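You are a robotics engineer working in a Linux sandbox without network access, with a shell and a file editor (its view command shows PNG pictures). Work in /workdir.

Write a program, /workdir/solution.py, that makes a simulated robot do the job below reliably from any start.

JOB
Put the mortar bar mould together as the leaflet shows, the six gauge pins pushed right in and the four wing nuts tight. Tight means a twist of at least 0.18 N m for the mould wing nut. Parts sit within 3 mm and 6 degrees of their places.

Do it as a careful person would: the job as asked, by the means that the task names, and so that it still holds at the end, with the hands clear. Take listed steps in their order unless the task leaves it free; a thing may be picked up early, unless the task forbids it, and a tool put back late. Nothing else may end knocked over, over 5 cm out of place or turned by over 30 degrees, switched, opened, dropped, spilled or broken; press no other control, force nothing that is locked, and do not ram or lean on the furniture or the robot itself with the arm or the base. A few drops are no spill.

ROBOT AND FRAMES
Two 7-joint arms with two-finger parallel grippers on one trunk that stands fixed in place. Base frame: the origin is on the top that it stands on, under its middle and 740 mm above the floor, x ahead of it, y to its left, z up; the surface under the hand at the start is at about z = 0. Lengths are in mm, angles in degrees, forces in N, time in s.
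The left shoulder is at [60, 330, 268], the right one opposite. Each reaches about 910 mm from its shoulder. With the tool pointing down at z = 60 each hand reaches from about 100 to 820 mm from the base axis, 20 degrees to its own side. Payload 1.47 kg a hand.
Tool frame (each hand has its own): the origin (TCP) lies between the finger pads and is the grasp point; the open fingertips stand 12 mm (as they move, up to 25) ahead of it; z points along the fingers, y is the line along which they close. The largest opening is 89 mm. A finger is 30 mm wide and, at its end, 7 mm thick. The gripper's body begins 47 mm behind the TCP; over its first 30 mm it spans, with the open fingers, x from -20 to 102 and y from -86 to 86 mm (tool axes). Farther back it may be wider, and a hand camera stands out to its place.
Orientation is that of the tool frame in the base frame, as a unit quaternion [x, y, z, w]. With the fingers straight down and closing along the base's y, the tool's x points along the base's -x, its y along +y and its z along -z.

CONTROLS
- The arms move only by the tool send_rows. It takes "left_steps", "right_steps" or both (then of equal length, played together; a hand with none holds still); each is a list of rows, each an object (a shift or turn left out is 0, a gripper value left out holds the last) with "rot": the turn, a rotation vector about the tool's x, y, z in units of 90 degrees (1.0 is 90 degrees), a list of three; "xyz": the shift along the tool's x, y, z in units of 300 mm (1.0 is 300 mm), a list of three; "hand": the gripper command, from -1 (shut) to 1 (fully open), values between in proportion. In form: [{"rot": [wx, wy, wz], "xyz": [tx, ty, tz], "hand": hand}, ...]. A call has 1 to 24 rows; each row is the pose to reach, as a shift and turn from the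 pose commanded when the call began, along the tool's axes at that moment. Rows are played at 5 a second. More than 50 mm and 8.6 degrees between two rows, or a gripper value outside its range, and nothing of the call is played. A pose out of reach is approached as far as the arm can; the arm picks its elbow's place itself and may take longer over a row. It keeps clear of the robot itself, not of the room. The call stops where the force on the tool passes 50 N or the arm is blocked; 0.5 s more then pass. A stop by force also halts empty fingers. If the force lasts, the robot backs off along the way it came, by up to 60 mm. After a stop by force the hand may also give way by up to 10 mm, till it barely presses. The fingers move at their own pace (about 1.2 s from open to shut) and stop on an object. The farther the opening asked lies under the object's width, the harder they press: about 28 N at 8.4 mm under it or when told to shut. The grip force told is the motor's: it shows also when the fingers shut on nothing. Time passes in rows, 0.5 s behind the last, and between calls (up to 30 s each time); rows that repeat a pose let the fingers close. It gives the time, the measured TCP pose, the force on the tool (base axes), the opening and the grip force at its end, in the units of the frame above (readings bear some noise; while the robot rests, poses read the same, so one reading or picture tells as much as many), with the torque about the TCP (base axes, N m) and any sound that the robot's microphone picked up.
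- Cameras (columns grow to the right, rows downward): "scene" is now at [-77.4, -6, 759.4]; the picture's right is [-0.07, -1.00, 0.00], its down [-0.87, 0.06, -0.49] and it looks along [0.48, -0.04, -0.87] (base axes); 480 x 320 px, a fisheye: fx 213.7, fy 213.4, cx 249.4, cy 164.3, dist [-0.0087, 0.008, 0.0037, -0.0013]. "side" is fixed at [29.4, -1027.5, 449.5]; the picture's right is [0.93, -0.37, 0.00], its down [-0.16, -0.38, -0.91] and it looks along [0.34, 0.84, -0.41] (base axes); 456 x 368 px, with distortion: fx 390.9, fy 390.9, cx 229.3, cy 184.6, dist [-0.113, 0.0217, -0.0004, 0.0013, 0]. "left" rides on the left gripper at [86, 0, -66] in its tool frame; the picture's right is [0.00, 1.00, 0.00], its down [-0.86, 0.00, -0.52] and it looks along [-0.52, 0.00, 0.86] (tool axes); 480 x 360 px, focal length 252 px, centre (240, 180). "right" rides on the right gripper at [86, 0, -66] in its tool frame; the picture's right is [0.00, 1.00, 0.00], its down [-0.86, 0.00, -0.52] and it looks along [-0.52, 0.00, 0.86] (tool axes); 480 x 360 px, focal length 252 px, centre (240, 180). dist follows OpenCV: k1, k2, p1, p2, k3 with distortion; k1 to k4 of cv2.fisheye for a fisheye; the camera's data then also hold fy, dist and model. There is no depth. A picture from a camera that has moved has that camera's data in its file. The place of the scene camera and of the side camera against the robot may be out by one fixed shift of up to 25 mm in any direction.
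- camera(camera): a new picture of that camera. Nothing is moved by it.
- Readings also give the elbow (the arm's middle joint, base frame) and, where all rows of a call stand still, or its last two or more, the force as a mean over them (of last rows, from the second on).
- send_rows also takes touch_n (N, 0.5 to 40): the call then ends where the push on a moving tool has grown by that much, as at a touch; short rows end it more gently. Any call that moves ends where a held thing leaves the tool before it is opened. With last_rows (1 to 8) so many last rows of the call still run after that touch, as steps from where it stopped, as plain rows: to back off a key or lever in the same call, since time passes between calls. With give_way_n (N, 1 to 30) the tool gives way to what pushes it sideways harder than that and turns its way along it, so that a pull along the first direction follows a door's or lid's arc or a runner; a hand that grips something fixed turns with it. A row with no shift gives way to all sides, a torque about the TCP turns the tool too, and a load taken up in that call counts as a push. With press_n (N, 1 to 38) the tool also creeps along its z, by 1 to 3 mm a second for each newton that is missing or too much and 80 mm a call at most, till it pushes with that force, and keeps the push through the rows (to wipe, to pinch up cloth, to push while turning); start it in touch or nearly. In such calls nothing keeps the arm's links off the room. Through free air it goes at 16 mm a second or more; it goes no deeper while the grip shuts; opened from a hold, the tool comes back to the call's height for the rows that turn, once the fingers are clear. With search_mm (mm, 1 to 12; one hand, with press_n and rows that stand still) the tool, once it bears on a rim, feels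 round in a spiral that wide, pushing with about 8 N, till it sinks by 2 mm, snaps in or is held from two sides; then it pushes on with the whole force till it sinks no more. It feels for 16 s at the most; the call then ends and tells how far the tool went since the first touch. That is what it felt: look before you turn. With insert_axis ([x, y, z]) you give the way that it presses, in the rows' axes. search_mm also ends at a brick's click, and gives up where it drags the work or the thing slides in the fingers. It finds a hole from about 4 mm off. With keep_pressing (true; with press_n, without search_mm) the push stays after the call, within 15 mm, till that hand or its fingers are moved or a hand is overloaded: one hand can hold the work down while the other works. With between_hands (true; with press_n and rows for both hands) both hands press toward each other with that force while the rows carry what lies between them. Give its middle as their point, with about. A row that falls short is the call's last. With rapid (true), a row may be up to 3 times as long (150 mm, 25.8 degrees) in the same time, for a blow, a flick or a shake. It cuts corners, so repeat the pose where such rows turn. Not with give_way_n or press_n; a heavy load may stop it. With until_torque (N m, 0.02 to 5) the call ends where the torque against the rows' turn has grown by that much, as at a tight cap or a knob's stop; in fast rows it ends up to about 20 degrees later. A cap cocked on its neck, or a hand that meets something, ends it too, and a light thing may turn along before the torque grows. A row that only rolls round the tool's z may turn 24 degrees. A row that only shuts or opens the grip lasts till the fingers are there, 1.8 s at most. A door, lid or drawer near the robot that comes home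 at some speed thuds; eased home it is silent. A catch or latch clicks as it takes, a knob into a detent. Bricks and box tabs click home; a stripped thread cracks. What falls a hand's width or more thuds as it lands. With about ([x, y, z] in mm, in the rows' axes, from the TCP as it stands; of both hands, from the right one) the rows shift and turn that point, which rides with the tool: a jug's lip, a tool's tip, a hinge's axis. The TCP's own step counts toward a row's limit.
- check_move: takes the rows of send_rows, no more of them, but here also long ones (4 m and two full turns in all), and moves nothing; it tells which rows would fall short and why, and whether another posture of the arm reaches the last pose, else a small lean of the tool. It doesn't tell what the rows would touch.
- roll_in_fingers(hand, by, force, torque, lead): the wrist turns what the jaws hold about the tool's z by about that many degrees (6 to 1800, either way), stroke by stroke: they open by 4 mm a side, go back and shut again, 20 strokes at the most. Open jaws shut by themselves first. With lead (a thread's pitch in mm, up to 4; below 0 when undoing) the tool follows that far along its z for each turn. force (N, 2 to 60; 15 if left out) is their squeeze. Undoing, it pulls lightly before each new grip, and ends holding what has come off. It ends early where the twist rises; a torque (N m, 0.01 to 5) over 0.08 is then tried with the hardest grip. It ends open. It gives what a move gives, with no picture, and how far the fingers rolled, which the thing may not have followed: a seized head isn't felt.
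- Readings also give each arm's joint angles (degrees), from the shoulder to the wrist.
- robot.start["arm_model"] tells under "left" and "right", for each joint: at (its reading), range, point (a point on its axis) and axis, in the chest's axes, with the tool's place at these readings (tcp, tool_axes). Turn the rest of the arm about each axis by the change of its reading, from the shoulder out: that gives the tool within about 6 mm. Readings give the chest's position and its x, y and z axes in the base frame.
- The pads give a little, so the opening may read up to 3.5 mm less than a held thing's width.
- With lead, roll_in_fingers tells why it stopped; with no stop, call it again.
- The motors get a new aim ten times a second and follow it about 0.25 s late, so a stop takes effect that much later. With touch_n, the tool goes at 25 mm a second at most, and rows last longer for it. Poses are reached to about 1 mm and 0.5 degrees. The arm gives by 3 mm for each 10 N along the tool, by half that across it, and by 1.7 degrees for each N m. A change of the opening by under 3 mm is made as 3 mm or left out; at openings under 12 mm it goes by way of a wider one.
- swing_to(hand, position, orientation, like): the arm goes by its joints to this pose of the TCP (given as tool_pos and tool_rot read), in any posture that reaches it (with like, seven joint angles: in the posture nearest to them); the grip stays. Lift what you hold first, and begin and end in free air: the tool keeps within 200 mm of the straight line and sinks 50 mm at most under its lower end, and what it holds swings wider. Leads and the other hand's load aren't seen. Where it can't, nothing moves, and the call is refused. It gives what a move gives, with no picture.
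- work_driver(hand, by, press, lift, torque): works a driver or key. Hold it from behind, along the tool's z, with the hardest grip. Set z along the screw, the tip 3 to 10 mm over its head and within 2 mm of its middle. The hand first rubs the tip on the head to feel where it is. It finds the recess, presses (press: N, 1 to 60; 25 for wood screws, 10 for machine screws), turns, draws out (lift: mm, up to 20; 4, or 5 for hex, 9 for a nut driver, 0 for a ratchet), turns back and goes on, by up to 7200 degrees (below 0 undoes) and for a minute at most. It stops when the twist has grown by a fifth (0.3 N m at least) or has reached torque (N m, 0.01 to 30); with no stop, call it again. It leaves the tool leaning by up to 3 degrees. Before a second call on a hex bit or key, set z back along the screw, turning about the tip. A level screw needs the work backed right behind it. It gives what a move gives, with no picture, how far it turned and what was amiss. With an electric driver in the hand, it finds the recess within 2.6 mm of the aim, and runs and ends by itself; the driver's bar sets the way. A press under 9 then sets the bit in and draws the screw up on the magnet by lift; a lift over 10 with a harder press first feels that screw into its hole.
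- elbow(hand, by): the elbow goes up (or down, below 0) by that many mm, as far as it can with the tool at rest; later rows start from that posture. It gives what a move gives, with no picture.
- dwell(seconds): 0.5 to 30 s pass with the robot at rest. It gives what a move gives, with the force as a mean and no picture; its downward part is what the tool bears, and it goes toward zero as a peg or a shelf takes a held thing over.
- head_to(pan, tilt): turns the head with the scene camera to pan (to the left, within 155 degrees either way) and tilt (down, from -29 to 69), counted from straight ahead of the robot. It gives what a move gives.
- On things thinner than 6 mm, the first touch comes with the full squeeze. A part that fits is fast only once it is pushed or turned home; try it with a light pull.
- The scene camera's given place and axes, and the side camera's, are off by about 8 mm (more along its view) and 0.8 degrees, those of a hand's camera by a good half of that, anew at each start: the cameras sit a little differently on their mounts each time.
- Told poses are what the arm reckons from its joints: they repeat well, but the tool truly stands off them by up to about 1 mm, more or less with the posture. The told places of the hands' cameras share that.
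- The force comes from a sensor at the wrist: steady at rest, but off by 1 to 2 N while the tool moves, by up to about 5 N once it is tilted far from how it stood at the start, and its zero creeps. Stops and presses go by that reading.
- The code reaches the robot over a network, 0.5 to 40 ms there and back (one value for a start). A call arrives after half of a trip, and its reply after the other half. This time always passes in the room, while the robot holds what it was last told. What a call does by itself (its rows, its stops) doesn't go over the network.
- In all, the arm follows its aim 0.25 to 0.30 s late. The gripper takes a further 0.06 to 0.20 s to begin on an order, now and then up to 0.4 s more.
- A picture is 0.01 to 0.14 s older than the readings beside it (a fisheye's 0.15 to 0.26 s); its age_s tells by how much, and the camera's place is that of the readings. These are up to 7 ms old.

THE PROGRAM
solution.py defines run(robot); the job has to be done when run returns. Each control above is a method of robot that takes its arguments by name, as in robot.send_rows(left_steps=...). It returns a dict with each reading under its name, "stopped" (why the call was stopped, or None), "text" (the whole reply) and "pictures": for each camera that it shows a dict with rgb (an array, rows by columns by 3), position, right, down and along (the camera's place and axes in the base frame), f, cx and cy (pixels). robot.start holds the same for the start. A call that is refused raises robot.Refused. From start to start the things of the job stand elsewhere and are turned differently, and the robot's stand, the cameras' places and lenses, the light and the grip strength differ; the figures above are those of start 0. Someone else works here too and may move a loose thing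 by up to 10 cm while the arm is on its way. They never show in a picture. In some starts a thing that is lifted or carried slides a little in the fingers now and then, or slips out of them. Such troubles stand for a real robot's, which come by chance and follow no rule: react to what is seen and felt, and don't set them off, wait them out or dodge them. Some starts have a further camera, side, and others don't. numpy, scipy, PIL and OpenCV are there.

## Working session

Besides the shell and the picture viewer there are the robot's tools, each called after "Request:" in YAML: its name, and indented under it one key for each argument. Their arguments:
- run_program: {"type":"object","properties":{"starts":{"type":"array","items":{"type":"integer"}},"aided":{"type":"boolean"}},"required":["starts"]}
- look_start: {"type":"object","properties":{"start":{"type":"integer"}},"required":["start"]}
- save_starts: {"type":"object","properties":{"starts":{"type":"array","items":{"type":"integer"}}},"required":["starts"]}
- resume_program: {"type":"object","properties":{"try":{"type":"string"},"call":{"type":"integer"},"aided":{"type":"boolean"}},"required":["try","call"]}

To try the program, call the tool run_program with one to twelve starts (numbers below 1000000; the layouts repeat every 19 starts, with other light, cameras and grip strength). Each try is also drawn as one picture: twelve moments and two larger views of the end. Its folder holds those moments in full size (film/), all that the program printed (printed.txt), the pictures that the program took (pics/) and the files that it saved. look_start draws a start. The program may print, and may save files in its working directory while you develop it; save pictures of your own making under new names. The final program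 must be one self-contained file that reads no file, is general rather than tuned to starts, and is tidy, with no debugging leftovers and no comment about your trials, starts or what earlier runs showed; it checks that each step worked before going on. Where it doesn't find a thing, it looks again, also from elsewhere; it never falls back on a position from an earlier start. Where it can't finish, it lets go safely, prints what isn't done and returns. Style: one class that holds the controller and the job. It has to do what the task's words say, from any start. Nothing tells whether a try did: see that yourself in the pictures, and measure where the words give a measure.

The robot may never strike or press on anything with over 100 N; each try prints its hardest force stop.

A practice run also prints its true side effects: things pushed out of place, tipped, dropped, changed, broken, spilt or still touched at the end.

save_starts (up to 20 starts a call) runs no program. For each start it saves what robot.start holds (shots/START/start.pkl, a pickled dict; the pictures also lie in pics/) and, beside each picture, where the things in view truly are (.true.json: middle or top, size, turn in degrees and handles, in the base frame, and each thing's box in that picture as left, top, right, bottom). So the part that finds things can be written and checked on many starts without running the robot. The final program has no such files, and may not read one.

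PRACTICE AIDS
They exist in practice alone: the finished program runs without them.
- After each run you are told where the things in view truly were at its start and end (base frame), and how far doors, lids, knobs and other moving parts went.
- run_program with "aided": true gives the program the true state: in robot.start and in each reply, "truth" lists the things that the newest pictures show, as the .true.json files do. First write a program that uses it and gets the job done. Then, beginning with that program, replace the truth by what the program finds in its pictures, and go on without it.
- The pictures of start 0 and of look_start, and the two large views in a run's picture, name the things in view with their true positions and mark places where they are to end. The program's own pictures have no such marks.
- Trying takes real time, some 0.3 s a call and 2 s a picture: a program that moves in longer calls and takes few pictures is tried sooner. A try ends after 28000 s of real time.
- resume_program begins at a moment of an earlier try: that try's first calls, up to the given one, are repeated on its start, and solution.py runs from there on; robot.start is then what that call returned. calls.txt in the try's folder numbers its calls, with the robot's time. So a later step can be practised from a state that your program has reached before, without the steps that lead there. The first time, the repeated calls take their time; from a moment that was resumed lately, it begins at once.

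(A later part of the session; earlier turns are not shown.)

```bash
cd /workdir/dev; cat i_plan.py i_work.py
```

```text
    # ------------------------------------------------------------ choosing what to take, and how

    def seat(self, kind, i):
        """Where a part belongs, going by the base and the end plates as they were last seen."""
        if kind == 'wall':
            return self.base @ wall_place(self.plates, i)
        if kind == 'pin':
            return self.base @ self.plates[i // 3] @ inv(PLACES['plate'][i // 3]) @ PLACES[kind][i]
        return self.base @ PLACES[kind][i]

    def rate_holds(self, hand, holds, chains, solids):
        """stations() for a list of chains for each hold; both results are indexed by hold and chain."""
        chains = np.array(chains)
        costs, joints = np.zeros(chains.shape[:2]), np.zeros(chains.shape[:2] + (7,))
        for opening in {option.opening for option in holds}:
            same = np.array([option.opening == opening for option in holds])
            cost, start = self.stations(hand, np.concatenate(chains[same]), hand_spheres(opening), solids)
            costs[same], joints[same] = cost.reshape(same.sum(), -1), start.reshape(same.sum(), -1, 7)
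        return costs, joints

    def takes(self, hand, holds, poses, solids):
        """What it costs to pick up or set down a part at these poses."""
        chains = [[descent(pose @ inv(option.grip)) for pose in poses] for option in holds]
        return self.rate_holds(hand, holds, chains, solids)

    def vacant(self, kind):
        return sorted(set(range(COUNT[kind])) - self.fitted[kind])

    def puts(self, hand, kind, holds, places=None):
        """The free seats as (place, spin), and what it costs to bring a part to them."""
        seats, costs, joints = [], [], []
        for i in places or self.vacant(kind):
            chains = [[approach(kind, self.seat(kind, i) @ turn(z=spin), option.grip) for spin in SPINS[kind]]
                      for option in holds]
            solids = grown(self.mould((kind, i)), 2.5 * (kind == 'nut')) + self.clutter()
            cost, start = self.rate_holds(hand, holds, chains, solids)
            seats += [(i, spin) for spin in SPINS[kind]]
            costs.append(np.where([[option.final] for option in holds], cost, np.inf))
            joints.append(start)
        return seats, np.hstack(costs), np.hstack(joints)

    def onward(self, hand, kind, name):
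        """For each way to hold a part that rests in the named stance, what its further way to a seat costs."""
        if name != kind:
            return np.array([8 if option.final else np.inf for option in HOLDS[name]])
        return self.puts(hand, kind, HOLDS[name])[1].min(axis=1)

    def plan(self, kind):
        """The cheapest pick of a loose part; one that can go straight to a seat comes before any other."""
        picks, onward = [], {}
        parts = [part for part in self.loose if part.kind == kind and not part.odd and part.misses < 4]
        for hand, part in itertools.product(HANDS, parts):
            holds = HOLDS[stance(part)]
            costs, joints = self.takes(hand, holds, [part.pose], self.mould() + self.clutter(part))
            if np.isfinite(costs).any() and (hand, stance(part)) not in onward:
                onward[hand, stance(part)] = self.onward(hand, kind, stance(part))
            for k in np.flatnonzero(np.isfinite(costs[:, 0])):
                cost = costs[k, 0] + holds[k].cost + self.effort(hand, joints[k, 0]) + 2 * (1 - part.trust)
                cost += min(onward[hand, stance(part)][k], 20) + 3 * part.misses + self.dice.uniform(0, part.misses)
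                tool = part.pose @ inv(holds[k].grip)
                cost += 3 * sum(gap(tool, tried) < 12 and swing_angle(tool, tried) < 8 for tried in self.vain)
                picks.append(Bag(hand=hand, part=part, hold=holds[k], joints=joints[k, 0], cost=cost, slide=None))
        if not picks and kind in HALF:
            picks = [drag for drag in map(self.plan_drag, parts) if drag]
        return min(picks, key=lambda pick: pick.cost, default=None)

    def free_spots(self, radius):
        """Spots on the bench with that much room round them, the handiest first."""
        spots = plane_grid((120, 560), (-480, 481), 40.0).reshape(-1, 3)
        inside = carry(inv(self.leaflet), spots)[:, :2]
        spots = spots[np.all((inside > BENCH[0] + radius + 40) & (inside < BENCH[2] - radius - 40), axis=1)]
        solids = self.room() + self.mould() + self.clutter()
        space = clearance(spots[:, None] + 8 * UP, np.zeros(1), solids) - radius
        spots, space = spots[space > 5], space[space > 5]
        return spots[np.argsort(np.linalg.norm(spots - (300, 0, 0), axis=1) - 3 * np.minimum(space, 50))]

    def plan_relay(self, name, lean):
        """A free spot to let the load go, leaning so from the named stance; from there a hand can take it on."""
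        load, holds, solids = self.load, HOLDS[name], self.mould() + self.clutter()
        leaning = Bag(grip=load.grip @ inv(lean), opening=load.opening)
        onward = {hand: self.onward(hand, load.kind, name) + [option.cost for option in holds] for hand in HANDS}
        leads = []
        for spot in self.free_spots(45)[:40]:
            poses = [flat(spot[0], spot[1], yaw) @ RESTS[name] for yaw in range(0, 360, 20)]
            costs, joints = (a[0] for a in self.takes(self.hand, [leaning], poses, solids))
            body = load_spheres(load.kind, np.eye(4))
            costs[clearance(carry_all(np.array(poses), body[:, :3]), body[:, 3], solids + self.room()) < 20] = np.inf
            if np.isfinite(costs).any():
                costs += np.min([(self.takes(hand, holds, poses, solids)[0] + onward[hand][:, None]).min(axis=0)
                                 for hand in HANDS], axis=0).clip(max=20)
                best = costs.argmin()
                leads.append(Bag(pose=poses[best], lean=lean, joints=joints[best], cost=costs[best]))
            if sum(lead.cost < 20 for lead in leads) >= 4:
                break
        return min(leads, key=lambda lead: lead.cost, default=None)

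    def plan_drag(self, part):
        """A way to slide a bar from a spot where its middle can't be reached to one where it can."""
        solids, body = self.mould() + self.clutter(part), load_spheres(part.kind, np.eye(4))
        holds = drag_holds(part.kind)
        grabs = [Bag(hand=hand, hold=option, cost=cost + option.cost) for hand in HANDS for option, cost
                 in zip(holds, self.takes(hand, holds, [part.pose], solids)[0][:, 0]) if np.isfinite(cost)]
        ends = []
        for x, y, yaw in self.dice.normal(size=(900 * bool(grabs), 3)) * (50, 50, 20):
            end = part.pose @ flat(x, y, yaw)
            swept = np.array([blend(part.pose, end, share) for share in np.linspace(0.1, 1, 10)])
            space = clearance(carry_all(swept, body[:, :3]), body[:, 3], solids + self.room())
            if space.min() > 4 and space[-1] > 12 and self.on_bench(Bag(kind=part.kind, pose=end), 110):
                ends.append(end)
            if len(ends) == 80:
                break
        if not ends:
            return None
        onward = np.min([self.takes(hand, HOLDS[part.kind], ends, solids)[0].min(axis=0) for hand in HANDS], axis=0)
        onward += [gap(end, part.pose) / 60 + swing_angle(end, part.pose) / 30 for end in ends]
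        drags = []
        for grab in sorted(grabs, key=lambda grab: grab.cost)[:8]:
            tool = inv(grab.hold.grip)
            chains = [descent(part.pose @ tool) + [blend(part.pose, end, 0.5) @ tool] + descent(end @ tool)[::-1]
                      for end in ends]
            costs, joints = self.stations(grab.hand, chains, hand_spheres(grab.hold.opening), solids)
            n = (costs + onward).argmin()
            drags.append(Bag(hand=grab.hand, part=part, hold=grab.hold, joints=joints[n],
                             slide=inv(part.pose) @ ends[n], cost=costs[n] + onward[n] + grab.hold.cost))
        return min((drag for drag in drags if np.isfinite(drag.cost)), key=lambda drag: drag.cost, default=None)

    def choose(self, holds, chains, solids):
        """The best of some holds, each with its chain of tool poses, if any is possible; much is left to chance."""
        picks = []
        for hand in HANDS if holds else ():
            costs, joints = (a[:, 0] for a in self.rate_holds(hand, holds, np.array(chains)[:, None], solids))
            costs += self.effort(hand, joints) + [option.cost for option in holds] + self.dice.uniform(0, 3, len(holds))
            k = costs.argmin()
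            picks.append(Bag(hand=hand, hold=holds[k], joints=joints[k], cost=costs[k], way=None))
        return min((pick for pick in picks if np.isfinite(pick.cost)), key=lambda pick: pick.cost, default=None)

    def plan_pinch(self, blob, solids):
        """A way to pinch a heap where it lies, and nothing else with it."""
        holds = []
        for option in [random_pinch(blob, self.dice, heading(self.base)) for _ in range(600)]:
            spheres = np.vstack([hand_spheres(width) for width in np.linspace(10, option.opening, 3)])
            if clearance(carry(inv(option.grip), spheres[:, :3]), spheres[:, 3], solids) > 0:
                holds.append(option)
        holds = sorted(holds, key=lambda option: option.cost)[:200]
        return self.choose(holds, [reach_in(inv(option.grip)) for option in holds], solids)

    def plan_stroke(self, blob, solids):
        """A way to rake or push a heap to where it has more room."""
        ways = np.vstack([ngon(30, 8), ngon(55, 8)]) @ self.base[:3, :2].T
        space = clearance(blob.spot + np.linspace(0, ways, 12)[:, :, None], np.zeros(1),
                          solids[bool(blob.floor):] + self.room())
        merit = np.minimum(space[-1], 60) - np.linalg.norm(ways, axis=1) / 5 + self.dice.uniform(0, 12, len(ways))
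        if np.all(np.abs(carry(inv(self.base), blob.spot)[:2]) < 80):
            merit -= 0.4 * np.abs(carry(inv(self.base), blob.spot + ways)[:, 0])
        for k in np.argsort(-merit):
            way, stays = ways[k], self.on_bench(Bag(kind='nut', pose=frame(blob.spot + ways[k])), 20)
            if not stays or space[:, k].min() < min(space[0, k], 16) - 1:
                continue
            holds = [random_poke(blob, self.dice, heading(self.base), way, n % 3 == 0) for n in range(450)]
            chains = [reach_in(tool) + [shift(*share * way) @ tool for share in (0.25, 0.5, 0.75)]
                      + reach_in(shift(*way) @ tool)[::-1] for tool in (inv(option.grip) for option in holds)]
            stroke = self.choose(holds, chains, solids)
            if stroke:
                stroke.way, stroke.cost = way, stroke.cost + self.dice.uniform(-1, 7)
                return stroke
        return None

    def plan_retrieval(self, blob):
        solids = self.mould() + self.clutter()
        picks = [pick for pick in (self.plan_pinch(blob, solids), self.plan_stroke(blob, solids)) if pick]
        if not picks:
            raise RuntimeError('the fallen part cannot be got at')
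        return min(picks, key=lambda pick: pick.cost)

    def plan_rescue(self, kind, pose):
        """A way to take a bar as it lies, with the one of its two like poses that the hold is meant for."""
        holds = [Bag(**vars(option), pose=pose @ flip) for option in stray_holds(kind) for flip in FLIPS]
        holds = [option for option in holds if (option.pose @ inv(option.grip))[2, 2] < 0.1]
        chains = [reach_in(tool) + descent(tool)[1::-1] for tool in (option.pose @ inv(option.grip) for option in holds)]
        pick = self.choose(holds, chains, self.mould() + self.clutter())
        if pick is None:
            raise RuntimeError(f'the fallen {kind} cannot be got at')
        return pick

    def plan_turning(self, i):
        """The hand, and the stretch of its wrist's turn over a stud, that are the least awkward."""
        plans, solids = [], self.mould(('nut', i)) + self.clutter()
        tools = [self.seat('nut', i) @ turn(z=yaw) @ TURNING for yaw in range(0, 360, 15)]
        chains = [[HOVER @ tool] + [tool @ turn(z=roll) for roll in np.linspace(-20, 205, 10)] for tool in tools]
        for hand in HANDS:
            costs, joints = self.stations(hand, chains, hand_spheres(NUT_CLEAR), solids)
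            costs += self.effort(hand, joints)
            k = costs.argmin()
            plans.append(Bag(hand=hand, yaw=15 * k, joints=joints[k], cost=costs[k]))
        return min(plans, key=lambda plan: plan.cost)

    def foresee(self, base, chore, i):
        """What it will cost to fill a seat, or to turn the nut there, with the base at a pose; 20 if it is cramped."""
        later, kinds = copy.copy(self), list(COUNT)
        later.base, later.loose, later.margin = base, [], 6.0
        ready = kinds if chore == 'turn' else kinds[:kinds.index(chore) + 1]
        later.fitted = {kind: set(range(COUNT[kind] * (kind in ready))) for kind in kinds}
        if chore == 'turn':
            return min(later.plan_turning(i).cost, 20)
        holds = [option for option in HOLDS[chore] if option.final]
        return min([later.puts(hand, chore, holds, [i])[1].min() for hand in HANDS] + [20])

    def free_pulls(self):
        """Pulls on a stud that leave the base close to where it stood at first, and that push nothing."""
        rim = np.vstack([np.linspace(a, b, 20) for a, b in loop(lift(rect(-104, 104, -108, 108), 8))])
        pulls = []
        for i, way in itertools.product(self.vacant('nut'), np.vstack([ngon(20, 6), ngon(39, 12), ngon(58, 12, 15)])):
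            end = self.base @ trailing(STUDS[i], way)
            swept = carry_all(np.array([blend(self.base, end, share) for share in np.linspace(0, 1, 6)]), rim)
            if gap(end, self.home) > 40 or swing_angle(end, self.home) > 20:
                continue
            spaces = [clearance(swept, np.zeros(len(rim)), [solid]) for solid in self.room() + self.clutter()]
            if all(space.min() > min(space[0], 6) - 0.5 for space in spaces):
                crowding = sum(max(min(space[0], 35) - space[-1], 0) for space in spaces)
                pulls.append(Bag(stud=i, way=self.base[:3, :2] @ way, end=end, crowding=crowding))
        return pulls

    def plan_pull(self):
        """A pull that gets the base away from what would keep the hands from one of its seats, if one is needed."""
        chores = [(kind, i) for kind in COUNT for i in self.vacant(kind)] + [('turn', i) for i in range(len(STUDS))]
        cramped = [chore for chore in chores if self.foresee(self.base, *chore) == 20]

        def best(pulls, among):
            for pull in pulls:
                costs = np.array([self.foresee(pull.end, *chore) for chore in among])
                pull.cramped = np.sum(costs == 20)
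                pull.cost = costs.sum() + gap(self.base, pull.end) / 40 + pull.crowding / 12
            return sorted((pull for pull in pulls if pull.cramped < len(cramped)), key=lambda pull: pull.cost)

        for pull in best(best(self.free_pulls(), cramped)[:8], chores) if cramped else []:
            # The stud would slide along the pads, so they have to face the way that the base goes.
            across = np.degrees(np.arctan2(*(inv(self.base) @ pull.end)[1::-1, 3])) + 90
            stud = shift(z=0 if self.fitted['plate'] else -10) @ PLACES['nut'][pull.stud]
            tools = [stud @ turn(z=across + yaw) @ PULLING for yaw in (0, 180, -15, 15, 165, 195)]
            chains = [descent(self.base @ tool) + descent(shift(*pull.way) @ self.base @ tool)[::-1] for tool in tools]
            for pull.hand in (self.hand, HANDS[self.hand == 'left']):
                solids = self.mould(('nut', pull.stud)) + self.clutter()
                costs, joints = self.stations(pull.hand, chains, hand_spheres(30), solids)
                if costs.min() < 3:
                    pull.tool, pull.joints = tools[costs.argmin()], joints[costs.argmin()]
                    return pull
        return None

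    # ------------------------------------------------------------ picking up and setting down

    def move(self, goal, **options):
        stopped = self.glide(goal, **options)
        if stopped:
            raise RuntimeError(f'a move was cut short: {stopped}')

    def locate(self, part):
        """Look for a part where it was seen last; forget it if it is no longer there."""
        view, solids = self.look(), self.mould() + self.clutter(part)
        self.mask_bench(view)
        part.misses += 1
        seen = fit_flat(view, part.kind, part.pose, solids, (4, 4, 4, 0.3), (7, 5, 3, 2, 1.5))
        if part.kind in HALF and bar_merit(view, part.kind, seen.pose, solids, 0) > 0.45:
            part.pose = seen.pose
            return part
        self.loose = [other for other in self.loose if other is not part]
        self.take_stock(view, part.spot)
        other = next((other for other in self.loose if np.linalg.norm(other.spot - part.spot) < 12), None)
        if part.kind not in HALF and seen.score > max(0.65, other.score + 0.1 if other else 0):
            part.pose = seen.pose
            self.loose = [rest for rest in self.loose if rest is not other] + [part]
            return part
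        if other is not None and stance(other) == stance(part):
            twins = [other.pose] + [other.pose @ turn(z=180)] * (part.kind in ('wall', 'nut'))
            other.pose, other.misses = min(twins, key=lambda pose: swing_angle(pose, part.pose)), part.misses
            if swing_angle(other.pose, part.pose) < 20:
                return other
        self.leads.append(part.spot)
        raise RuntimeError(f'the {part.kind} is not where it was')

    def level_wings(self, pose, option):
        """Press a lying nut level by the roots of its wings, since slanted ones twist out from between the pads."""
        goal = pose @ inv(option.grip)
        edge = carry(goal, (-15 * np.sign(option.pitch), 0, fingertip(17)))
        press = shift(*(carry(pose, (0, 0, 6.5)) - edge)) @ goal
        self.jaws(17)
        self.move(shift(z=14) @ press, step=8)
        self.glide(press, step=2, touch_n=6)
        self.move(shift(z=10) @ press, step=2)
        self.jaws(option.opening)
        self.move(shift(z=15) @ goal, step=8)

    def grasp(self, pick):
        """Go to a part, look closely and shut the fingers on it."""
        option = pick.hold
        self.vain.append(pick.part.pose @ inv(option.grip))
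        self.use(pick.hand)
        self.jaws(option.opening + 20)
        self.travel(pick.joints, HOVER @ pick.part.pose @ inv(option.grip))
        part = self.locate(pick.part)
        solids = self.mould() + self.clutter(part)
        if not np.isfinite(self.takes(self.hand, [option], [part.pose], grown(solids, -2))[0][0, 0]):
            raise RuntimeError(f'something is in the way of the {part.kind}')
        self.jaws(option.opening)
        self.move(shift(z=40) @ part.pose @ inv(option.grip), step=20, rest=1)
        view = self.look()
        self.mask_bench(view)
        guesses = [] if part.kind in HALF else find_brass(view, solids, part.spot)
        guesses = [guess.pose for guess in guesses + [part] if guess.kind == part.kind
                   and gap(guess.pose, part.pose) < 8 and swing_angle(guess.pose, part.pose) < 20]
        seen = max((fit_flat(view, part.kind, pose, solids, (3, 3, 4, 0.3), (6, 4, 3, 2, 1.5)) for pose in guesses),
                   key=lambda found: found.score)
        if part.kind == 'plate' and groove_side(view, seen.pose) < 0:
            part.pose = seen.pose @ turn(z=180)
            raise RuntimeError('the plate stands the other way round')
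        if seen.score < 0.4:
            raise RuntimeError(f'the {part.kind} is not clear to see')
        part.pose = seen.pose
        goal = part.pose @ inv(option.grip)
        self.move(shift(z=32) @ goal, step=10)
        if stance(part) == 'lying nut' and option.final:
            self.level_wings(part.pose, option)
        self.move(goal, step=5, touch_n=6)
        width = self.jaws(0) if part.kind in HALF else self.squeeze(option.width - 3.2, option.width - 11)
        if abs(width - option.width) > 2.5 or not self.is_holding():
            self.jaws(option.opening)
            raise RuntimeError(f'the {part.kind} was not caught')
        self.vain.pop()
        return part

    def note_load(self, part, option):
        self.loose = [other for other in self.loose if other is not part]
        self.loads[self.hand] = Bag(**vars(option), meant=option, kind=part.kind, stance=stance(part),
                                    misses=part.misses, tries=0, astray=False)
        self.load.grip = self.load.taken = inv(self.tool()) @ part.pose

    def pick_up(self, pick):
        self.note_load(self.grasp(pick), pick.hold)
        self.move(HOVER @ self.aim, step=15)
        self.sight_load(self.look(), fresh=True)

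    def drag(self, pick):
        part = self.grasp(pick)
        part.pose = part.pose @ pick.slide
        part.spot = middle(part.kind, part.pose)
        self.glide(part.pose @ inv(pick.hold.grip), step=5, touch_n=15)
        self.jaws(pick.hold.opening)
        self.move(HOVER @ self.aim)

    def retrieve(self, part):
        """Get a small part that can't be taken in the usual ways out into the open."""
        self.loose, self.vain = [other for other in self.loose if other is not part], []
        blobs = find_blobs(self.look_down(part.spot), part.spot)
        blob = min(blobs, key=lambda blob: np.linalg.norm((blob.spot - part.spot)[:2]), default=None)
        if blob is None or np.linalg.norm((blob.spot - part.spot)[:2]) > 45:
            self.barren.append(part.spot)
            raise RuntimeError(f'the {part.kind} is not where it was')
        self.loose = [other for other in self.loose if other.kind in HALF
                      or np.linalg.norm((blob.points - other.spot)[:, :2], axis=1).min() > 12]
        self.lose(part.kind, frame(blob.spot))
        pick = self.plan_retrieval(blob)
        above, near, *_, goal = reach_in(inv(pick.hold.grip))
        self.use(pick.hand)
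        self.jaws(pick.hold.opening)
        self.travel(pick.joints, above)
        self.move(near, step=10, touch_n=8)
        touched = self.glide(goal @ shift(z=7 * (pick.way is not None and pick.hold.raking)), step=2, touch_n=4)
        if pick.way is None:
            self.pinch(heap(part.kind, blob), pick.hold)
        else:
            self.move(shift(z=-1.5 * bool(touched)) @ self.aim, rest=1)
            self.glide(shift(*pick.way) @ self.aim, step=2.5, touch_n=12)
            self.leads[-1] = blob.spot + pick.way / 2
            for pose in reach_in(self.aim)[1::-1]:
                self.move(pose, step=10, touch_n=10)

    def pinch(self, part, option):
        """Shut the fingers little by little on whatever is between them, and draw it out."""
        if self.squeeze(option.opening - 5) < 2:
            raise RuntimeError(f'the {part.kind} was not caught')
        part.misses = 0
        self.note_load(part, option)
        self.load.astray = True
        for pose in reach_in(self.aim)[1::-1]:
            self.move(pose, step=5, touch_n=10)

    def rescue(self):
        """See how the stray bar lies, and take it up unless it is in a seat or stands well on the bench."""
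        kind, awkward, pose = self.stray.kind, self.stray.awkward, self.sight_stray()
        seats = [i for i in self.vacant(kind) for spin in SPINS[kind]
                 if is_at(kind, pose @ turn(z=spin), self.seat(kind, i), 3.5)]
        upright, self.stray = flat(pose[0, 3], pose[1, 3], heading(pose)), None
        if seats:
            self.fitted[kind].add(seats[0])
        elif is_at(kind, pose, upright, 4) and not awkward:
            self.loose.append(loose_part(kind, upright))
        else:
            self.stray = stray_bar(kind, middle(kind, pose), pose, True)
            self.free_bar(kind, self.plan_rescue(kind, pose))
        return False

    def free_bar(self, kind, pick):
        """Grip the stray bar, and work it straight up out of where it lies."""
        option = pick.hold
        above, near, *_, goal = reach_in(option.pose @ inv(option.grip))
        self.use(pick.hand)
        self.jaws(option.opening)
        self.travel(pick.joints, above)
        self.move(near, step=10, touch_n=8)
        if self.glide(goal, step=2.5, touch_n=4):
            if gap(self.tool(), goal) > 5:
                raise RuntimeError(f'something is in the way of the {kind}')
            self.move(self.aim @ shift(z=-2), rest=1)
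        if abs(self.jaws(0) - option.width) > 3.5 or not self.is_holding():
            self.jaws(option.opening)
            raise RuntimeError(f'the {kind} was not caught')
        self.note_load(loose_part(kind, option.pose), option)
        self.stray, self.load.astray = None, True
        for _ in range(5):
            if self.wiggle(shift(*self.aim[:3, 3]) @ DOWN, -11, 0.8, touch_n=25):
                raise RuntimeError(f'the {kind} is stuck')
        self.move(shift(z=45) @ self.aim, step=15)
        self.sight_load(self.look(), fresh=True)

    def haul(self, way):
        """Draw what the fingers hold along the bench, without bearing down on it."""
        goal, free = self.tool()[:3, 3] + way, self.reading('ft_force')
        for _ in range(45):
            left, force = (goal - self.tool()[:3, 3]) * (1, 1, 0), self.reading('ft_force') - free
            if np.linalg.norm(left) < 2 or np.linalg.norm(force) > 40:
                break
            self.move(shift(*2.5 * unit(left) + np.clip(0.2 * (force[2] + 3), -2, 2) * UP) @ self.aim, rest=1)
        self.move(self.tool(), step=3)

    def make_room(self, kind):
        """Before the parts of a kind go on, pull the base a little aside if it stands too cramped."""
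        pull = self.plan_pull() if self.pulls < 6 else None
        if pull is None:
            self.roomy.add(kind)
            return
        self.pulls += 1
        self.use(pull.hand)
        self.jaws(30)
        self.travel(pull.joints, HOVER @ self.base @ pull.tool)
        self.sight_mould(self.look())
        self.move(shift(z=30) @ self.base @ pull.tool, step=15)
        self.move(self.base @ pull.tool, step=5, touch_n=6)
        self.jaws(0)
        self.base, self.base_lost = pull.end, True
        self.haul(pull.way)
        self.jaws(30)
        self.move(HOVER @ self.aim, step=15)

    def let_go(self):
        load, self.loads[self.hand] = self.load, None
        self.jaws(load.opening)

    def set_aside(self):
        """Set the load down on a free spot, to take it anew.

        A lying nut is tipped till it drops onto its hub; a bar that is held by its edges is stood on end.
        """
        load = self.load
        ways = [('nut', lean) for lean in NUT_TIPPED if load.stance == 'lying nut' and load.final and not load.astray]
        if load.stance == 'odd' and load.kind == 'pin':
            # It may stand on its head, and then has to fall over.
            ways.append(('pin', inv(load.grip) @ shift(z=-8) @ turn(y=40 if load.pitch <= 0 else -40) @ load.grip))
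        ways.append((load.stance if load.stance in HOLDS else load.kind, np.eye(4)))
        if load.width == BAR_HEIGHT:
            ways = [(f'upended {load.kind}', flip) for flip in FLIPS]
        spot = next(filter(None, itertools.starmap(self.plan_relay, ways)), None)
        if spot is None:
            raise RuntimeError(f'no free spot for the {load.kind}')
        if spot.cost >= 20:
            self.roomy.discard(load.kind)
        release = spot.pose @ spot.lean
        self.travel(spot.joints, HOVER @ release @ inv(load.grip))
        self.sight_load(self.look())
        self.move(shift(z=45 if load.astray else 12) @ release @ inv(load.grip), step=15)
        self.glide(shift(z=-0.3) @ release @ inv(load.grip), step=1 + load.astray, touch_n=4)
        self.let_go()
        if load.width == BAR_HEIGHT:
            self.stray = stray_bar(load.kind, middle(load.kind, spot.pose), spot.pose, True)
            self.recover()
        else:
            self.loose.append(loose_part(load.kind, spot.pose, max(load.misses - 1, 0)))
            self.move(HOVER @ self.aim)
```

```bash
cd /workdir/dev; cat e_parts.py g_holds.py
```

```text
# ---------------------------------------------------------------- the parts
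# base: origin under its middle, end plates run along y.  bars: origin under the middle, x along them,
# a plate's grooves face +y.  pin: origin on its axis at the head's shoulder, x to the tip.
# nut: origin under the hub, z along the thread, x along the wings.

BASE_TOP, BAR_HEIGHT, STUD_TOP = 12.0, 40.0, 65.0
MOULD_TOP = BASE_TOP + BAR_HEIGHT
STUDS = [(x, y) for x in (-86.0, 86.0) for y in (-91.0, 91.0)]
GROOVES = (-75.0, -25.0, 25.0, 75.0)
PIN_HOLES = (-50.0, 0.0, 50.0)
HALF = {'plate': (100.0, 6.0), 'wall': (82.5, 5.0)}
COUNT = {'plate': 2, 'wall': 4, 'pin': 6, 'nut': 4}
FLIPS = [np.eye(4), shift(z=BAR_HEIGHT) @ turn(y=180)]
PIN_LYING = shift(z=7)
NUT_LYING = shift(y=10.5, z=6) @ turn(x=90)
NUT_UPTURNED = shift(z=21) @ turn(x=180)
NUT_ROLLS = [turn(z=roll) for roll in (0, -7, 7, -14, 14)]
NUT_TIPPED = [shift(y=-6) @ turn(x=tilt) @ shift(y=6) for tilt in (22, 27)]
NUT_NOD = shift(0, -6, 11) @ turn(x=23) @ shift(0, 6, -11)
PLACES = {
    'plate': [flat(-86, 0, -90, BASE_TOP), flat(86, 0, 90, BASE_TOP)],
    'wall': [flat(0, y, 0, BASE_TOP) for y in GROOVES],
    'pin': [flat(x, y, 180 * (x > 0), BASE_TOP + 20) for x in (-92, 92) for y in PIN_HOLES],
    'nut': [flat(x, y, 0, MOULD_TOP) for x, y in STUDS],
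}


def block(x0, x1, y0, y1, z0, z1):
    return prism_solid(rect(x0, x1, y0, y1), z0, z1)


def base_shape():
    slab = rect(-101.7, 101.7, -107.7, 107.7)
    rods = [((x, y, BASE_TOP + 3), (x, y, STUD_TOP - 2), 2.9) for x, y in STUDS]
    body = shape(prism_lines(slab, 0.4, BASE_TOP - 0.4), [prism_solid(slab, 0.4, BASE_TOP - 0.4)], rods, step=4.0)
    body.solids += [prism_solid(ngon(2.9, 6) + stud, BASE_TOP, STUD_TOP) for stud in STUDS]
    return body


def plate_shape(step=2.5, least=1):
    cuts = [x + side * 5.4 for x in GROOVES for side in (-1, 1)]
    outline = [(-99.9, -5.95), (99.9, -5.95), (99.9, 5.95)]
    for x in GROOVES[::-1]:
        outline += [(x + 5.4, 5.95), (x + 5.4, 3), (x - 5.4, 3), (x - 5.4, 5.95)]
    lines = prism_lines(np.array(outline + [(-99.9, 5.95)]), 0.1, 39.9)
    ends = [-99.9] + cuts + [99.9]
    solids = [block(-99.9, 99.9, -5.95, 3, 0.1, 39.9)]
    solids += [block(a, b, -5.95, 5.95, 0.1, 39.9) for a, b in zip(ends[::2], ends[1::2])]
    for x in (-91, 91):
        lines += loop(lift(ngon(3.5, 14) + (x, 0), 39.9))
    for x, y in itertools.product(PIN_HOLES, (-5.95, 5.95)):
        lines += loop(lift(ngon(3.1, 14), 0, shift(x, y, 20) @ turn(x=90)))
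    return shape(lines, solids, step=step, least=least)


def wall_shape(step=2.0, least=1):
    outline = rect(-82.4, 82.4, -4.9, 4.9)
    return shape(prism_lines(outline, 0.1, 39.9), [prism_solid(outline, 0.1, 39.9)], step=step, least=least)


def pin_shape():
    along = turn(y=90)
    head = ngon(8.0, 6, 30)
    body = shape(prism_lines(0.98 * head, -15.8, -0.4, along) + loop(lift(ngon(1.8, 8), 23.8, along)),
                 [prism_solid(0.98 * head, -15.8, -0.4, along), prism_solid(ngon(2.9, 8), 0, 22, along)],
                 [((1, 0, 0), (21, 0, 0), 2.95)], step=1.2)
    body.brass = [np.vstack([lift(head, z, along) for z in (-16, 0)])]
    return body


def nut_shape():
    wing = np.array([(5.3, 2), (8, 2), (17.4, 11), (18, 17), (16.4, 20.2), (13, 21), (10.4, 19), (5.3, 11)])
    hub = ngon(6.0, 18)
    sides = [turn(x=90), turn(z=180) @ turn(x=90)]
    lines = loop(lift(hub, 0)) + loop(lift(hub, 11)) + loop(lift(ngon(3.0, 12), 11))
    for side, z in itertools.product(sides, (-1.5, 1.5)):
        lines += loop(lift(wing, z, side))[:-1]
    body = shape(lines, [prism_solid(hub, 0, 11)] + [prism_solid(wing, -1.5, 1.5, side) for side in sides],
                 [((0, 0, 0.5), (0, 0, 10.5), 6.0)], step=1.2)
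    body.brass = [np.vstack([lift(hub, z) for z in (0, 11)])]
    body.brass += [np.vstack([lift(wing, z, side) for z in (-1.5, 1.5)]) for side in sides]
    return body


SHAPES = {'base': base_shape(), 'plate': plate_shape(), 'wall': wall_shape(), 'pin': pin_shape(), 'nut': nut_shape()}
WALL_TOP = shape([((-78, y, 39.9), (78, y, 39.9)) for y in (-4.9, 4.9)], SHAPES['wall'].solids, step=5.0)
CLOSE_SHAPES = dict(SHAPES, plate=plate_shape(4.0, 8), wall=wall_shape(4.0, 14))
BOXES = {'plate': (-100, 100, -6, 6, 0, 40), 'wall': (-82.5, 82.5, -5, 5, 0, 40),
         'pin': (-16, 24, -8, 8, -7, 7), 'nut': (-18, 18, -6, 6, 0, 21)}
OUTLINES = {kind: shape(prism_lines(rect(*BOXES[kind][:4]), 0, BAR_HEIGHT), [block(*BOXES[kind])], step=14.0, least=5)
            for kind in HALF}
PIN_BOXES = [(-16, 0, -8, 8, -7, 7), (0, 24, -3, 3, -3, 3)]


def middle(kind, pose):
    return carry(pose, np.reshape(BOXES[kind], (3, 2)).mean(axis=1))


def wall_place(plates, i):
    """Where a wall stands on the base, going by the grooves of the end plates."""
    a, b = (carry(plate, (sign * GROOVES[i], 3, 0)) for plate, sign in zip(plates, (-1, 1)))
    return flat(*(a + b)[:2] / 2, np.degrees(np.arctan2(b[1] - a[1], b[0] - a[0])), BASE_TOP)


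def is_lying(kind, pose):
    return kind == 'nut' and abs(pose[2, 2]) < 0.5


def is_at(kind, pose, place, tolerance):
    corners = box_corners(BOXES[kind])
    return np.linalg.norm(carry(pose, corners) - carry(place, corners), axis=1).max() < tolerance


def loose_part(kind, pose, misses=0):
    return Bag(kind=kind, pose=pose, spot=middle(kind, pose), trust=0.8, score=0.0, odd=False, misses=misses)


def stray_bar(kind, spot, pose=None, awkward=False):
    """A bar that has to be looked at from all sides, with the room that it may take up."""
    box, place = ((-140, 140, -140, 140, 0, 110), shift(*spot[:2])) if pose is None else (BOXES[kind], pose)
    top = carry(place, box_corners(box))[:, 2].max()
    return Bag(kind=kind, spot=np.append(spot[:2], 30.0 if pose is None else top / 2), awkward=awkward, looks=0,
               guesses=[] if pose is None else [pose], solid=box_solid(box, place), top=top)


def box_solid(box, pose):
    return block(*box) @ inv(pose)


def joined(bodies):
    """One shape made of (shape, frame) pairs."""
    return Bag(points=np.vstack([carry(t, b.points) for b, t in bodies]), step=4.0,
               tangents=np.vstack([b.tangents @ t[:3, :3].T for b, t in bodies]),
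               solids=[planes for b, t in bodies for planes in placed_solids(b, t)],
               rods=[(carry(t, p), carry(t, q), r) for b, t in bodies for p, q, r in b.rods])


# The workplace, in the frame of the leaflet's foot: the leaflet leans in front of the bench's back wall.
LEAFLET_FACE = turn(y=-60)
LEAFLET_SIDE = np.array([(-3.0, 0), (200, 0), (200, 268), (150, 268)])
LEAFLET_SHEET = shape(loop(lift(rect(0, 300, -210, 210), 0, LEAFLET_FACE)), step=4.0)
BENCH = rect(-600, 190, -630, 630)
BENCH_TOP = np.array([[0.0, 0, 1, 0]])
WALLS = [np.array([[-1.0, 0, 0, 222], [0, 0, 1, -475]]), np.array([[-1.0, 0, 0, 250]]), np.array([[0.0, 1, 0, 780]])]


# ---------------------------------------------------------------- the gripper, and the robot's fixed parts

CAMERA_MOUNT = shift(86.1, 0, -65.5) @ turn(y=-31.12) @ turn(z=90)
SHOULDERS = [(60.0, 330.0), (60.0, -330.0)]
PEDESTALS = [planes for xy in SHOULDERS
             for planes in (prism_solid(ngon(82, 12) + xy, 0, 215), prism_solid(ngon(94, 12) + xy, 0, 90))]
POLE = [prism_solid(ngon(54, 8), 0, 82), block(-95, 82, -26, 26, 78, 116),
        prism_solid(ngon(27, 8), 0, 760, shift(-5, 0, 100) @ turn(y=-15)), block(-200, -45, -70, 70, 690, 850)]
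BEHIND = np.array([[1.0, 0, 0, 45]])
STAND = [np.vstack([lift(ngon(radius, 12) + xy, z) for z in (0, top)])
         for xy in SHOULDERS for radius, top in ((72, 14), (56, 215))]
STAND += [np.vstack([lift(rect(-42, 60, y - 28, y + 28), z) for z in (0, 52)]) for y in (330, -330)]
STAND += [np.vstack([lift(ngon(56, 12), z) for z in (0, 82)]),
          np.vstack([lift(rect(-95, 84, -28, 28), z) for z in (76, 118)]),
          np.vstack([lift(ngon(30, 12), z, shift(-5, 0, 100) @ turn(y=-15)) for z in (0, 560)])]


def fingertip(width):
    """How far the fingertips stand ahead of the TCP at an opening."""
    return 24.8 - 55 + np.sqrt(55 ** 2 - ((width - 18) / 2) ** 2)


def finger_shape(width):
    """The stretches of the fingers' outline that the hand camera sees clearly."""
    tip, lines = fingertip(width), []
    for s in (1, -1):
        inner, outer = s * width / 2, s * (width / 2 + 6.9)
        lines += [((-11, inner, tip - 0.6), (11, inner, tip - 0.6)),
                  ((-15.1, inner, tip - 36), (-15.1, inner, tip - 6)),
                  ((15.1, outer, tip - 19), (15.1, outer, tip - 4)),
                  ((15.1, inner + s * 3.2, tip - 1.5), (15.1, inner + s * 6.2, tip - 1.5))]
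    return shape(lines, step=1.0)


def finger_boxes(width):
    """Boxes (x0, x1, y0, y1, z0, z1) round the pads, their ribs and their hinges."""
    tip, y = fingertip(width), width / 2
    boxes = [(-15.2, 15.2, y, y + 7, tip - 41, tip), (-11, 11, y + 5, y + 14, tip - 48, tip - 19),
             (-17, 19, y + 1, y + 22, tip - 70, tip - 41), (-17, 19, y + 8, y + 45, tip - 90, tip - 56)]
    return boxes + [(x0, x1, -y1, -y0, z0, z1) for x0, x1, y0, y1, z0, z1 in boxes]


def box_corners(box):
    return np.array(list(itertools.product(box[0:2], box[2:4], box[4:6])), float)


def hand_spheres(width):
    """Rows of (x, y, z, radius) in the tool's frame that fill the gripper and the wrist."""
    tip, y = fingertip(width), width / 2
    half = [(x, y + 3.5, tip - z, 3.5) for x in (-12.2, -4, 4, 12.2) for z in (3, 12, 22, 33)]
    half += [(x, y + v, tip - 1.2, 1.2) for x in (-14, 14) for v in (1.2, 5.8)]
    half += [(0, y + 7, tip - 26, 7), (-6, y + 10, tip - 50, 12), (6, y + 10, tip - 50, 12),
             (0, y + 26, tip - 68, 17), (0, 30, -70, 23), (0, 16, -110, 37)]
    spheres = half + [(x, -v, z, r) for x, v, z, r in half]
    spheres += [(0, 0, -68, 23), (86, 0, -68, 19), (60, 0, -90, 12), (-40, 0, -84, 20), (-40, 0, -106, 20)]
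    return np.array(spheres + [(0, 0, z, 42) for z in (-155, -200, -245)], float)


def load_spheres(kind, grip):
    """The same for a part that is held at grip (its frame in the tool's frame)."""
    if kind in HALF:
        length, radius = HALF[kind]
        rows = [(x, 0, z, radius) for x in np.linspace(radius - length, length - radius, 9) for z in (radius, 34)]
    elif kind == 'pin':
        rows = [(-8, 0, 0, 7), (8, 0, 0, 3), (21, 0, 0, 3)]
    else:
        rows = [(0, 0, 6, 6), (-14, 0, 16, 4), (14, 0, 16, 4)]
    rows = np.array(rows, float)
    return np.column_stack([carry(grip, rows[:, :3]), rows[:, 3]])



def overlap(a, b):
    """Whether two sightings are of the same spot, so that only one of them can be right."""
    for one, other in ((a, b), (b, a)):
        inside = carry(inv(one.pose), middle(other.kind, other.pose))
        box = np.reshape(BOXES[one.kind], (3, 2))
        if np.all((inside > box[:, 0] - 14) & (inside < box[:, 1] + 14)):
            return True
    return False


# ---------------------------------------------------------------- ways to take hold of the parts

def hold(rest, point, yaw, pitch, pad, width, opening, cost, final=True):
    """A grip (the part's frame in the tool's frame) that puts a spot of the pads on a point of the resting part."""
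    tool = shift(*point) @ turn(z=yaw) @ DOWN @ turn(y=pitch) @ shift(-pad[0], 0, -pad[1])
    return Bag(grip=inv(tool) @ rest, pad=pad, pitch=pitch, width=width, opening=opening, cost=cost, final=final)


def low_pad(pitch, depth, width):
    """The spot (x, z) well inside a pitched pad that lies depth above the pad's lowest corner."""
    sin, cos = abs(np.sin(np.radians(pitch))), np.cos(np.radians(pitch))
    inward = min(depth / (1.6 * sin + 0.25 * cos), 15.0) if pitch else 15.0
    return np.sign(pitch) * (inward - 15), fingertip(width) - (depth - inward * sin) / cos


def bar_holds(width):
    """Over the middle, where a bar hangs level; only a camera that sees the near end can tell how it goes in."""
    ways = [(-12, 0), (0, 0.7), (15, 1.2), (30, 1.4), (45, 2.2)]
    return [hold(np.eye(4), (0, 0, 26), yaw, pitch, (0, 13), width, opening, cost + extra, pitch < 20)
            for yaw in (0, 180) for pitch, cost in ways for opening, extra in ((36, 0), (24, 1))]


def stray_holds(kind):
    """By the faces or else by the edges, near the middle: they only serve to set a fallen bar upright."""
    half, holds = HALF[kind][1], []
    for x, pitch, side in itertools.product((0, 12, -12, 24, -24, 38, -38), (0, 15, -15, 30, -30, 45), (1, -1)):
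        cost = abs(x) / 3 + abs(pitch) / 15
        holds += [hold(np.eye(4), (x, 0, 26 + rise), 90 - 90 * side, pitch, (0, 13), 2 * half, opening,
                       cost + rise / 2 + extra, False) for rise in (0, 10) for opening, extra in ((34, 0), (22, 3))]
        holds += [hold(turn(x=90 * side) @ shift(z=-20), (x, 0, 0), 0, pitch, low_pad(pitch, half - rise, BAR_HEIGHT),
                       BAR_HEIGHT, opening, cost + 10 + rise / 3 + extra + abs(pitch) / 15, False)
                  for rise in (-5, 1.5, 3.5) for opening, extra in ((58, 0), (49, 3))]
    return holds


def drag_holds(kind):
    """Near either end of a bar: good for sliding it along the bench only."""
    length, half = HALF[kind]
    return [hold(np.eye(4), (share * length, 0, 30), yaw, pitch, (0, 13), 2 * half, 28, abs(pitch) / 30)
            for share in (-0.92, -0.76, -0.6, 0.6, 0.76, 0.92) for yaw in (0, 180) for pitch in (0, 7, -7, 14, -14, 25)]


def pin_holds():
    """By the head; a hold that is to push the pin home leaves the shoulder free."""
    ways = [(-17.5, 180, 0, 0), (-17.5, 0, 0, 0.7), (-14.5, 180, 15, 1.5), (-14.5, 0, -15, 2)]
    holds = [hold(PIN_LYING, (x, 0, 7), yaw, pitch, low_pad(pitch, 5.2, 16), 16, opening, cost + extra)
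             for x, yaw, pitch, cost in ways for opening, extra in ((32, 0), (24, 1))]
    return holds + [hold(PIN_LYING, (-8, 0, 7), yaw, pitch, low_pad(pitch, 6, 16), 16, 32, 1 + abs(pitch) / 30, False)
                    for yaw in (0, 180) for pitch in (0, 20, -20, 40)]


def lying_nut_holds():
    """By the wing tips, so that pitching the tool stands the nut up; the others only serve to move it."""
    holds = [hold(NUT_LYING, (0, -4.5, 3), -90, 0, (x, fingertip(36) - 3.3), 36, 50, cost)
             for x, cost in ((-7, 0), (-2, 1))]
    holds += [hold(NUT_LYING, (0, -4.5, 3), yaw, pitch, low_pad(pitch, 3.3, 36), 36, 50, 1 + abs(pitch) / 15, False)
              for yaw in (90, -90) for pitch in (0, 12, -12, 25, -24, 40)]
    return holds + [hold(NUT_LYING, (0, 0, 3), yaw, pitch, low_pad(pitch, 3.3, 21), 21, 34, 2 + pitch / 10, False)
                    for yaw in (0, 180) for pitch in (0, 8)]


def nut_holds():
    """By the hub; by the wing tips it can only be moved."""
    holds = [hold(np.eye(4), (0, 0, 6), yaw, pitch, low_pad(pitch, 4.5 if pitch else 2.8, 12), 12, 30, abs(pitch) / 20)
             for yaw in (0, 180) for pitch in (0, 20, -20, 40)]
    return holds + [hold(np.eye(4), (0, 0, 14.5), yaw, pitch, low_pad(pitch, 10, 36), 36, 50, 1 + pitch / 20, False)
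                    for yaw in (90, -90) for pitch in (0, 20)]


def reaching(dice, along):
    """A random turn of the tool, often square to a heading, a pitch, and a spot on the fingers' lowest edge."""
    yaw = along + 90 * dice.integers(4) + dice.integers(2) * dice.uniform(-45, 45)
    pitch = dice.choice((0, 0, 0, 0, 20, -20, 40, -35))
    return yaw, pitch, np.array([0 if pitch else dice.uniform(-13, 13), 0])


def random_pinch(blob, dice, along):
    """A hold that only serves to get a heap out of where it lies."""
    yaw, pitch, aside = reaching(dice, along)
    points = carry(turn(z=-yaw), blob.points)
    off = dice.uniform() * (dice.choice(points[:, 0]) - points[:, 0].mean())
    x = points[:, 0].mean() + off
    across = points[np.abs(points[:, 0] - x + aside[0]) < 22, 1]
    width, rise = np.ptp(across), dice.choice((0, 0, 0, 0, 6, 12, 22))
    opening = min(6 * np.ceil((width + dice.uniform(4, 14)) / 6), 84)
    y = across.min() + width / 2 + dice.uniform(-0.5, 0.5) * (opening - width - 3)
    cost = width / 12 + rise / 4 + abs(aside[0]) / 8 + abs(off) / 6 + abs(pitch) / 30
    return hold(np.eye(4), carry(turn(z=yaw), (x, y, blob.floor + 6 + rise)), yaw, pitch,
                low_pad(pitch, 5, 16) + aside, None, opening, cost, False)


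def random_poke(blob, dice, along, way, raking):
    """A hold that sets the tips of the shut fingers on top of a heap, or else down behind it."""
    yaw, pitch, aside = reaching(dice, along)
    off = dice.uniform() * (dice.choice(blob.points) - blob.spot)
    rise = 12 if raking else dice.choice((1.5, 1.5, 7, 13.5))
    option = hold(np.eye(4), (*(blob.spot + off)[:2], blob.floor + rise), yaw, pitch, low_pad(pitch, 0, 0) + aside,
                  None, 0, np.linalg.norm(off) / 6 + abs(aside[0]) / 8 + abs(pitch) / 40 + rise / 6, False)
    option.raking = raking
    if not raking:
        tips = carry(inv(option.grip), box_corners((-15, 15, -7, 7, fingertip(0) - 14, fingertip(0))))
        back = (tips @ unit(way)).max() - (blob.points @ unit(way)).min() + 3
        option.grip = option.grip @ shift(*back * unit(way))
    return option


HOLDS = {'plate': bar_holds(12), 'wall': bar_holds(10), 'pin': pin_holds(), 'nut': nut_holds(),
         'lying nut': lying_nut_holds()}
RESTS = {'plate': np.eye(4), 'wall': np.eye(4), 'pin': PIN_LYING, 'nut': np.eye(4), 'lying nut': NUT_LYING}
HOLDS.update({f'upended {kind}': HOLDS[kind] for kind in HALF})
RESTS.update({f'upended {kind}': shift(z=HALF[kind][0]) @ turn(y=90) @ shift(z=-20) for kind in HALF})
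SPINS = {'plate': (0,), 'wall': (0, 180), 'pin': (0,), 'nut': range(0, 360, 15)}
HOVER = shift(z=100)
PLAY = {'plate': (2, 0.3, 1, 0.1, 1, 0.2), 'wall': (2, 0.3, 1, 0.1, 1, 0.2),
        'pin': (1.5, 0.2, 0.02, 5, 0.7, 0.7), 'nut': (1.5, 0.2, 0.02, 0.7, 1.5, 2)}
THREAD_START = 6.0
PIN_OUT = shift(x=-27)
NUT_CLEAR = 48.0
TIGHT = 0.33
TURNING = shift(z=5.5 + fingertip(12)) @ DOWN
PULLING = shift(z=3.5 + fingertip(6)) @ DOWN


def trailing(stud, way, drag_radius=110.0):
    """How the base slides and turns when it is pulled by a stud, all in its own frame."""
    lever = np.array([-stud[1], stud[0]]) / drag_radius
    slide = np.linalg.solve(np.eye(2) + np.outer(lever, lever), way)
    return flat(*slide, np.degrees(lever @ slide / drag_radius))


def stance(part):
    return 'odd' if part.odd else 'lying nut' if is_lying(part.kind, part.pose) else part.kind


def approach(kind, seat, grip):
    """The tool's poses on the way that brings a held part from above to its seat."""
    if kind == 'pin':
        return [seat @ step @ inv(grip) for step in (shift(20, 0, 72), shift(z=32) @ PIN_OUT, PIN_OUT, np.eye(4))]
    if kind == 'nut':
        return descent(shift(z=THREAD_START) @ seat @ inv(grip))
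    # From a little aside and toward the camera, the bar doesn't hide what it has to go onto.
    aside = shift(30 * np.sign(grip[0, 0]), 24, 76)
    return [seat @ step @ inv(grip) for step in (aside, shift(z=60), np.eye(4))]


def reach_in(tool):
    """The way to a pose that may lie under something: down, and then along the fingers."""
    return [shift(z=70) @ tool @ shift(z=-45)] + [tool @ shift(z=z) for z in (-45, -25, -12, 0)]


def descent(tool):
    return [HOVER @ tool, shift(z=45) @ tool, tool]
```

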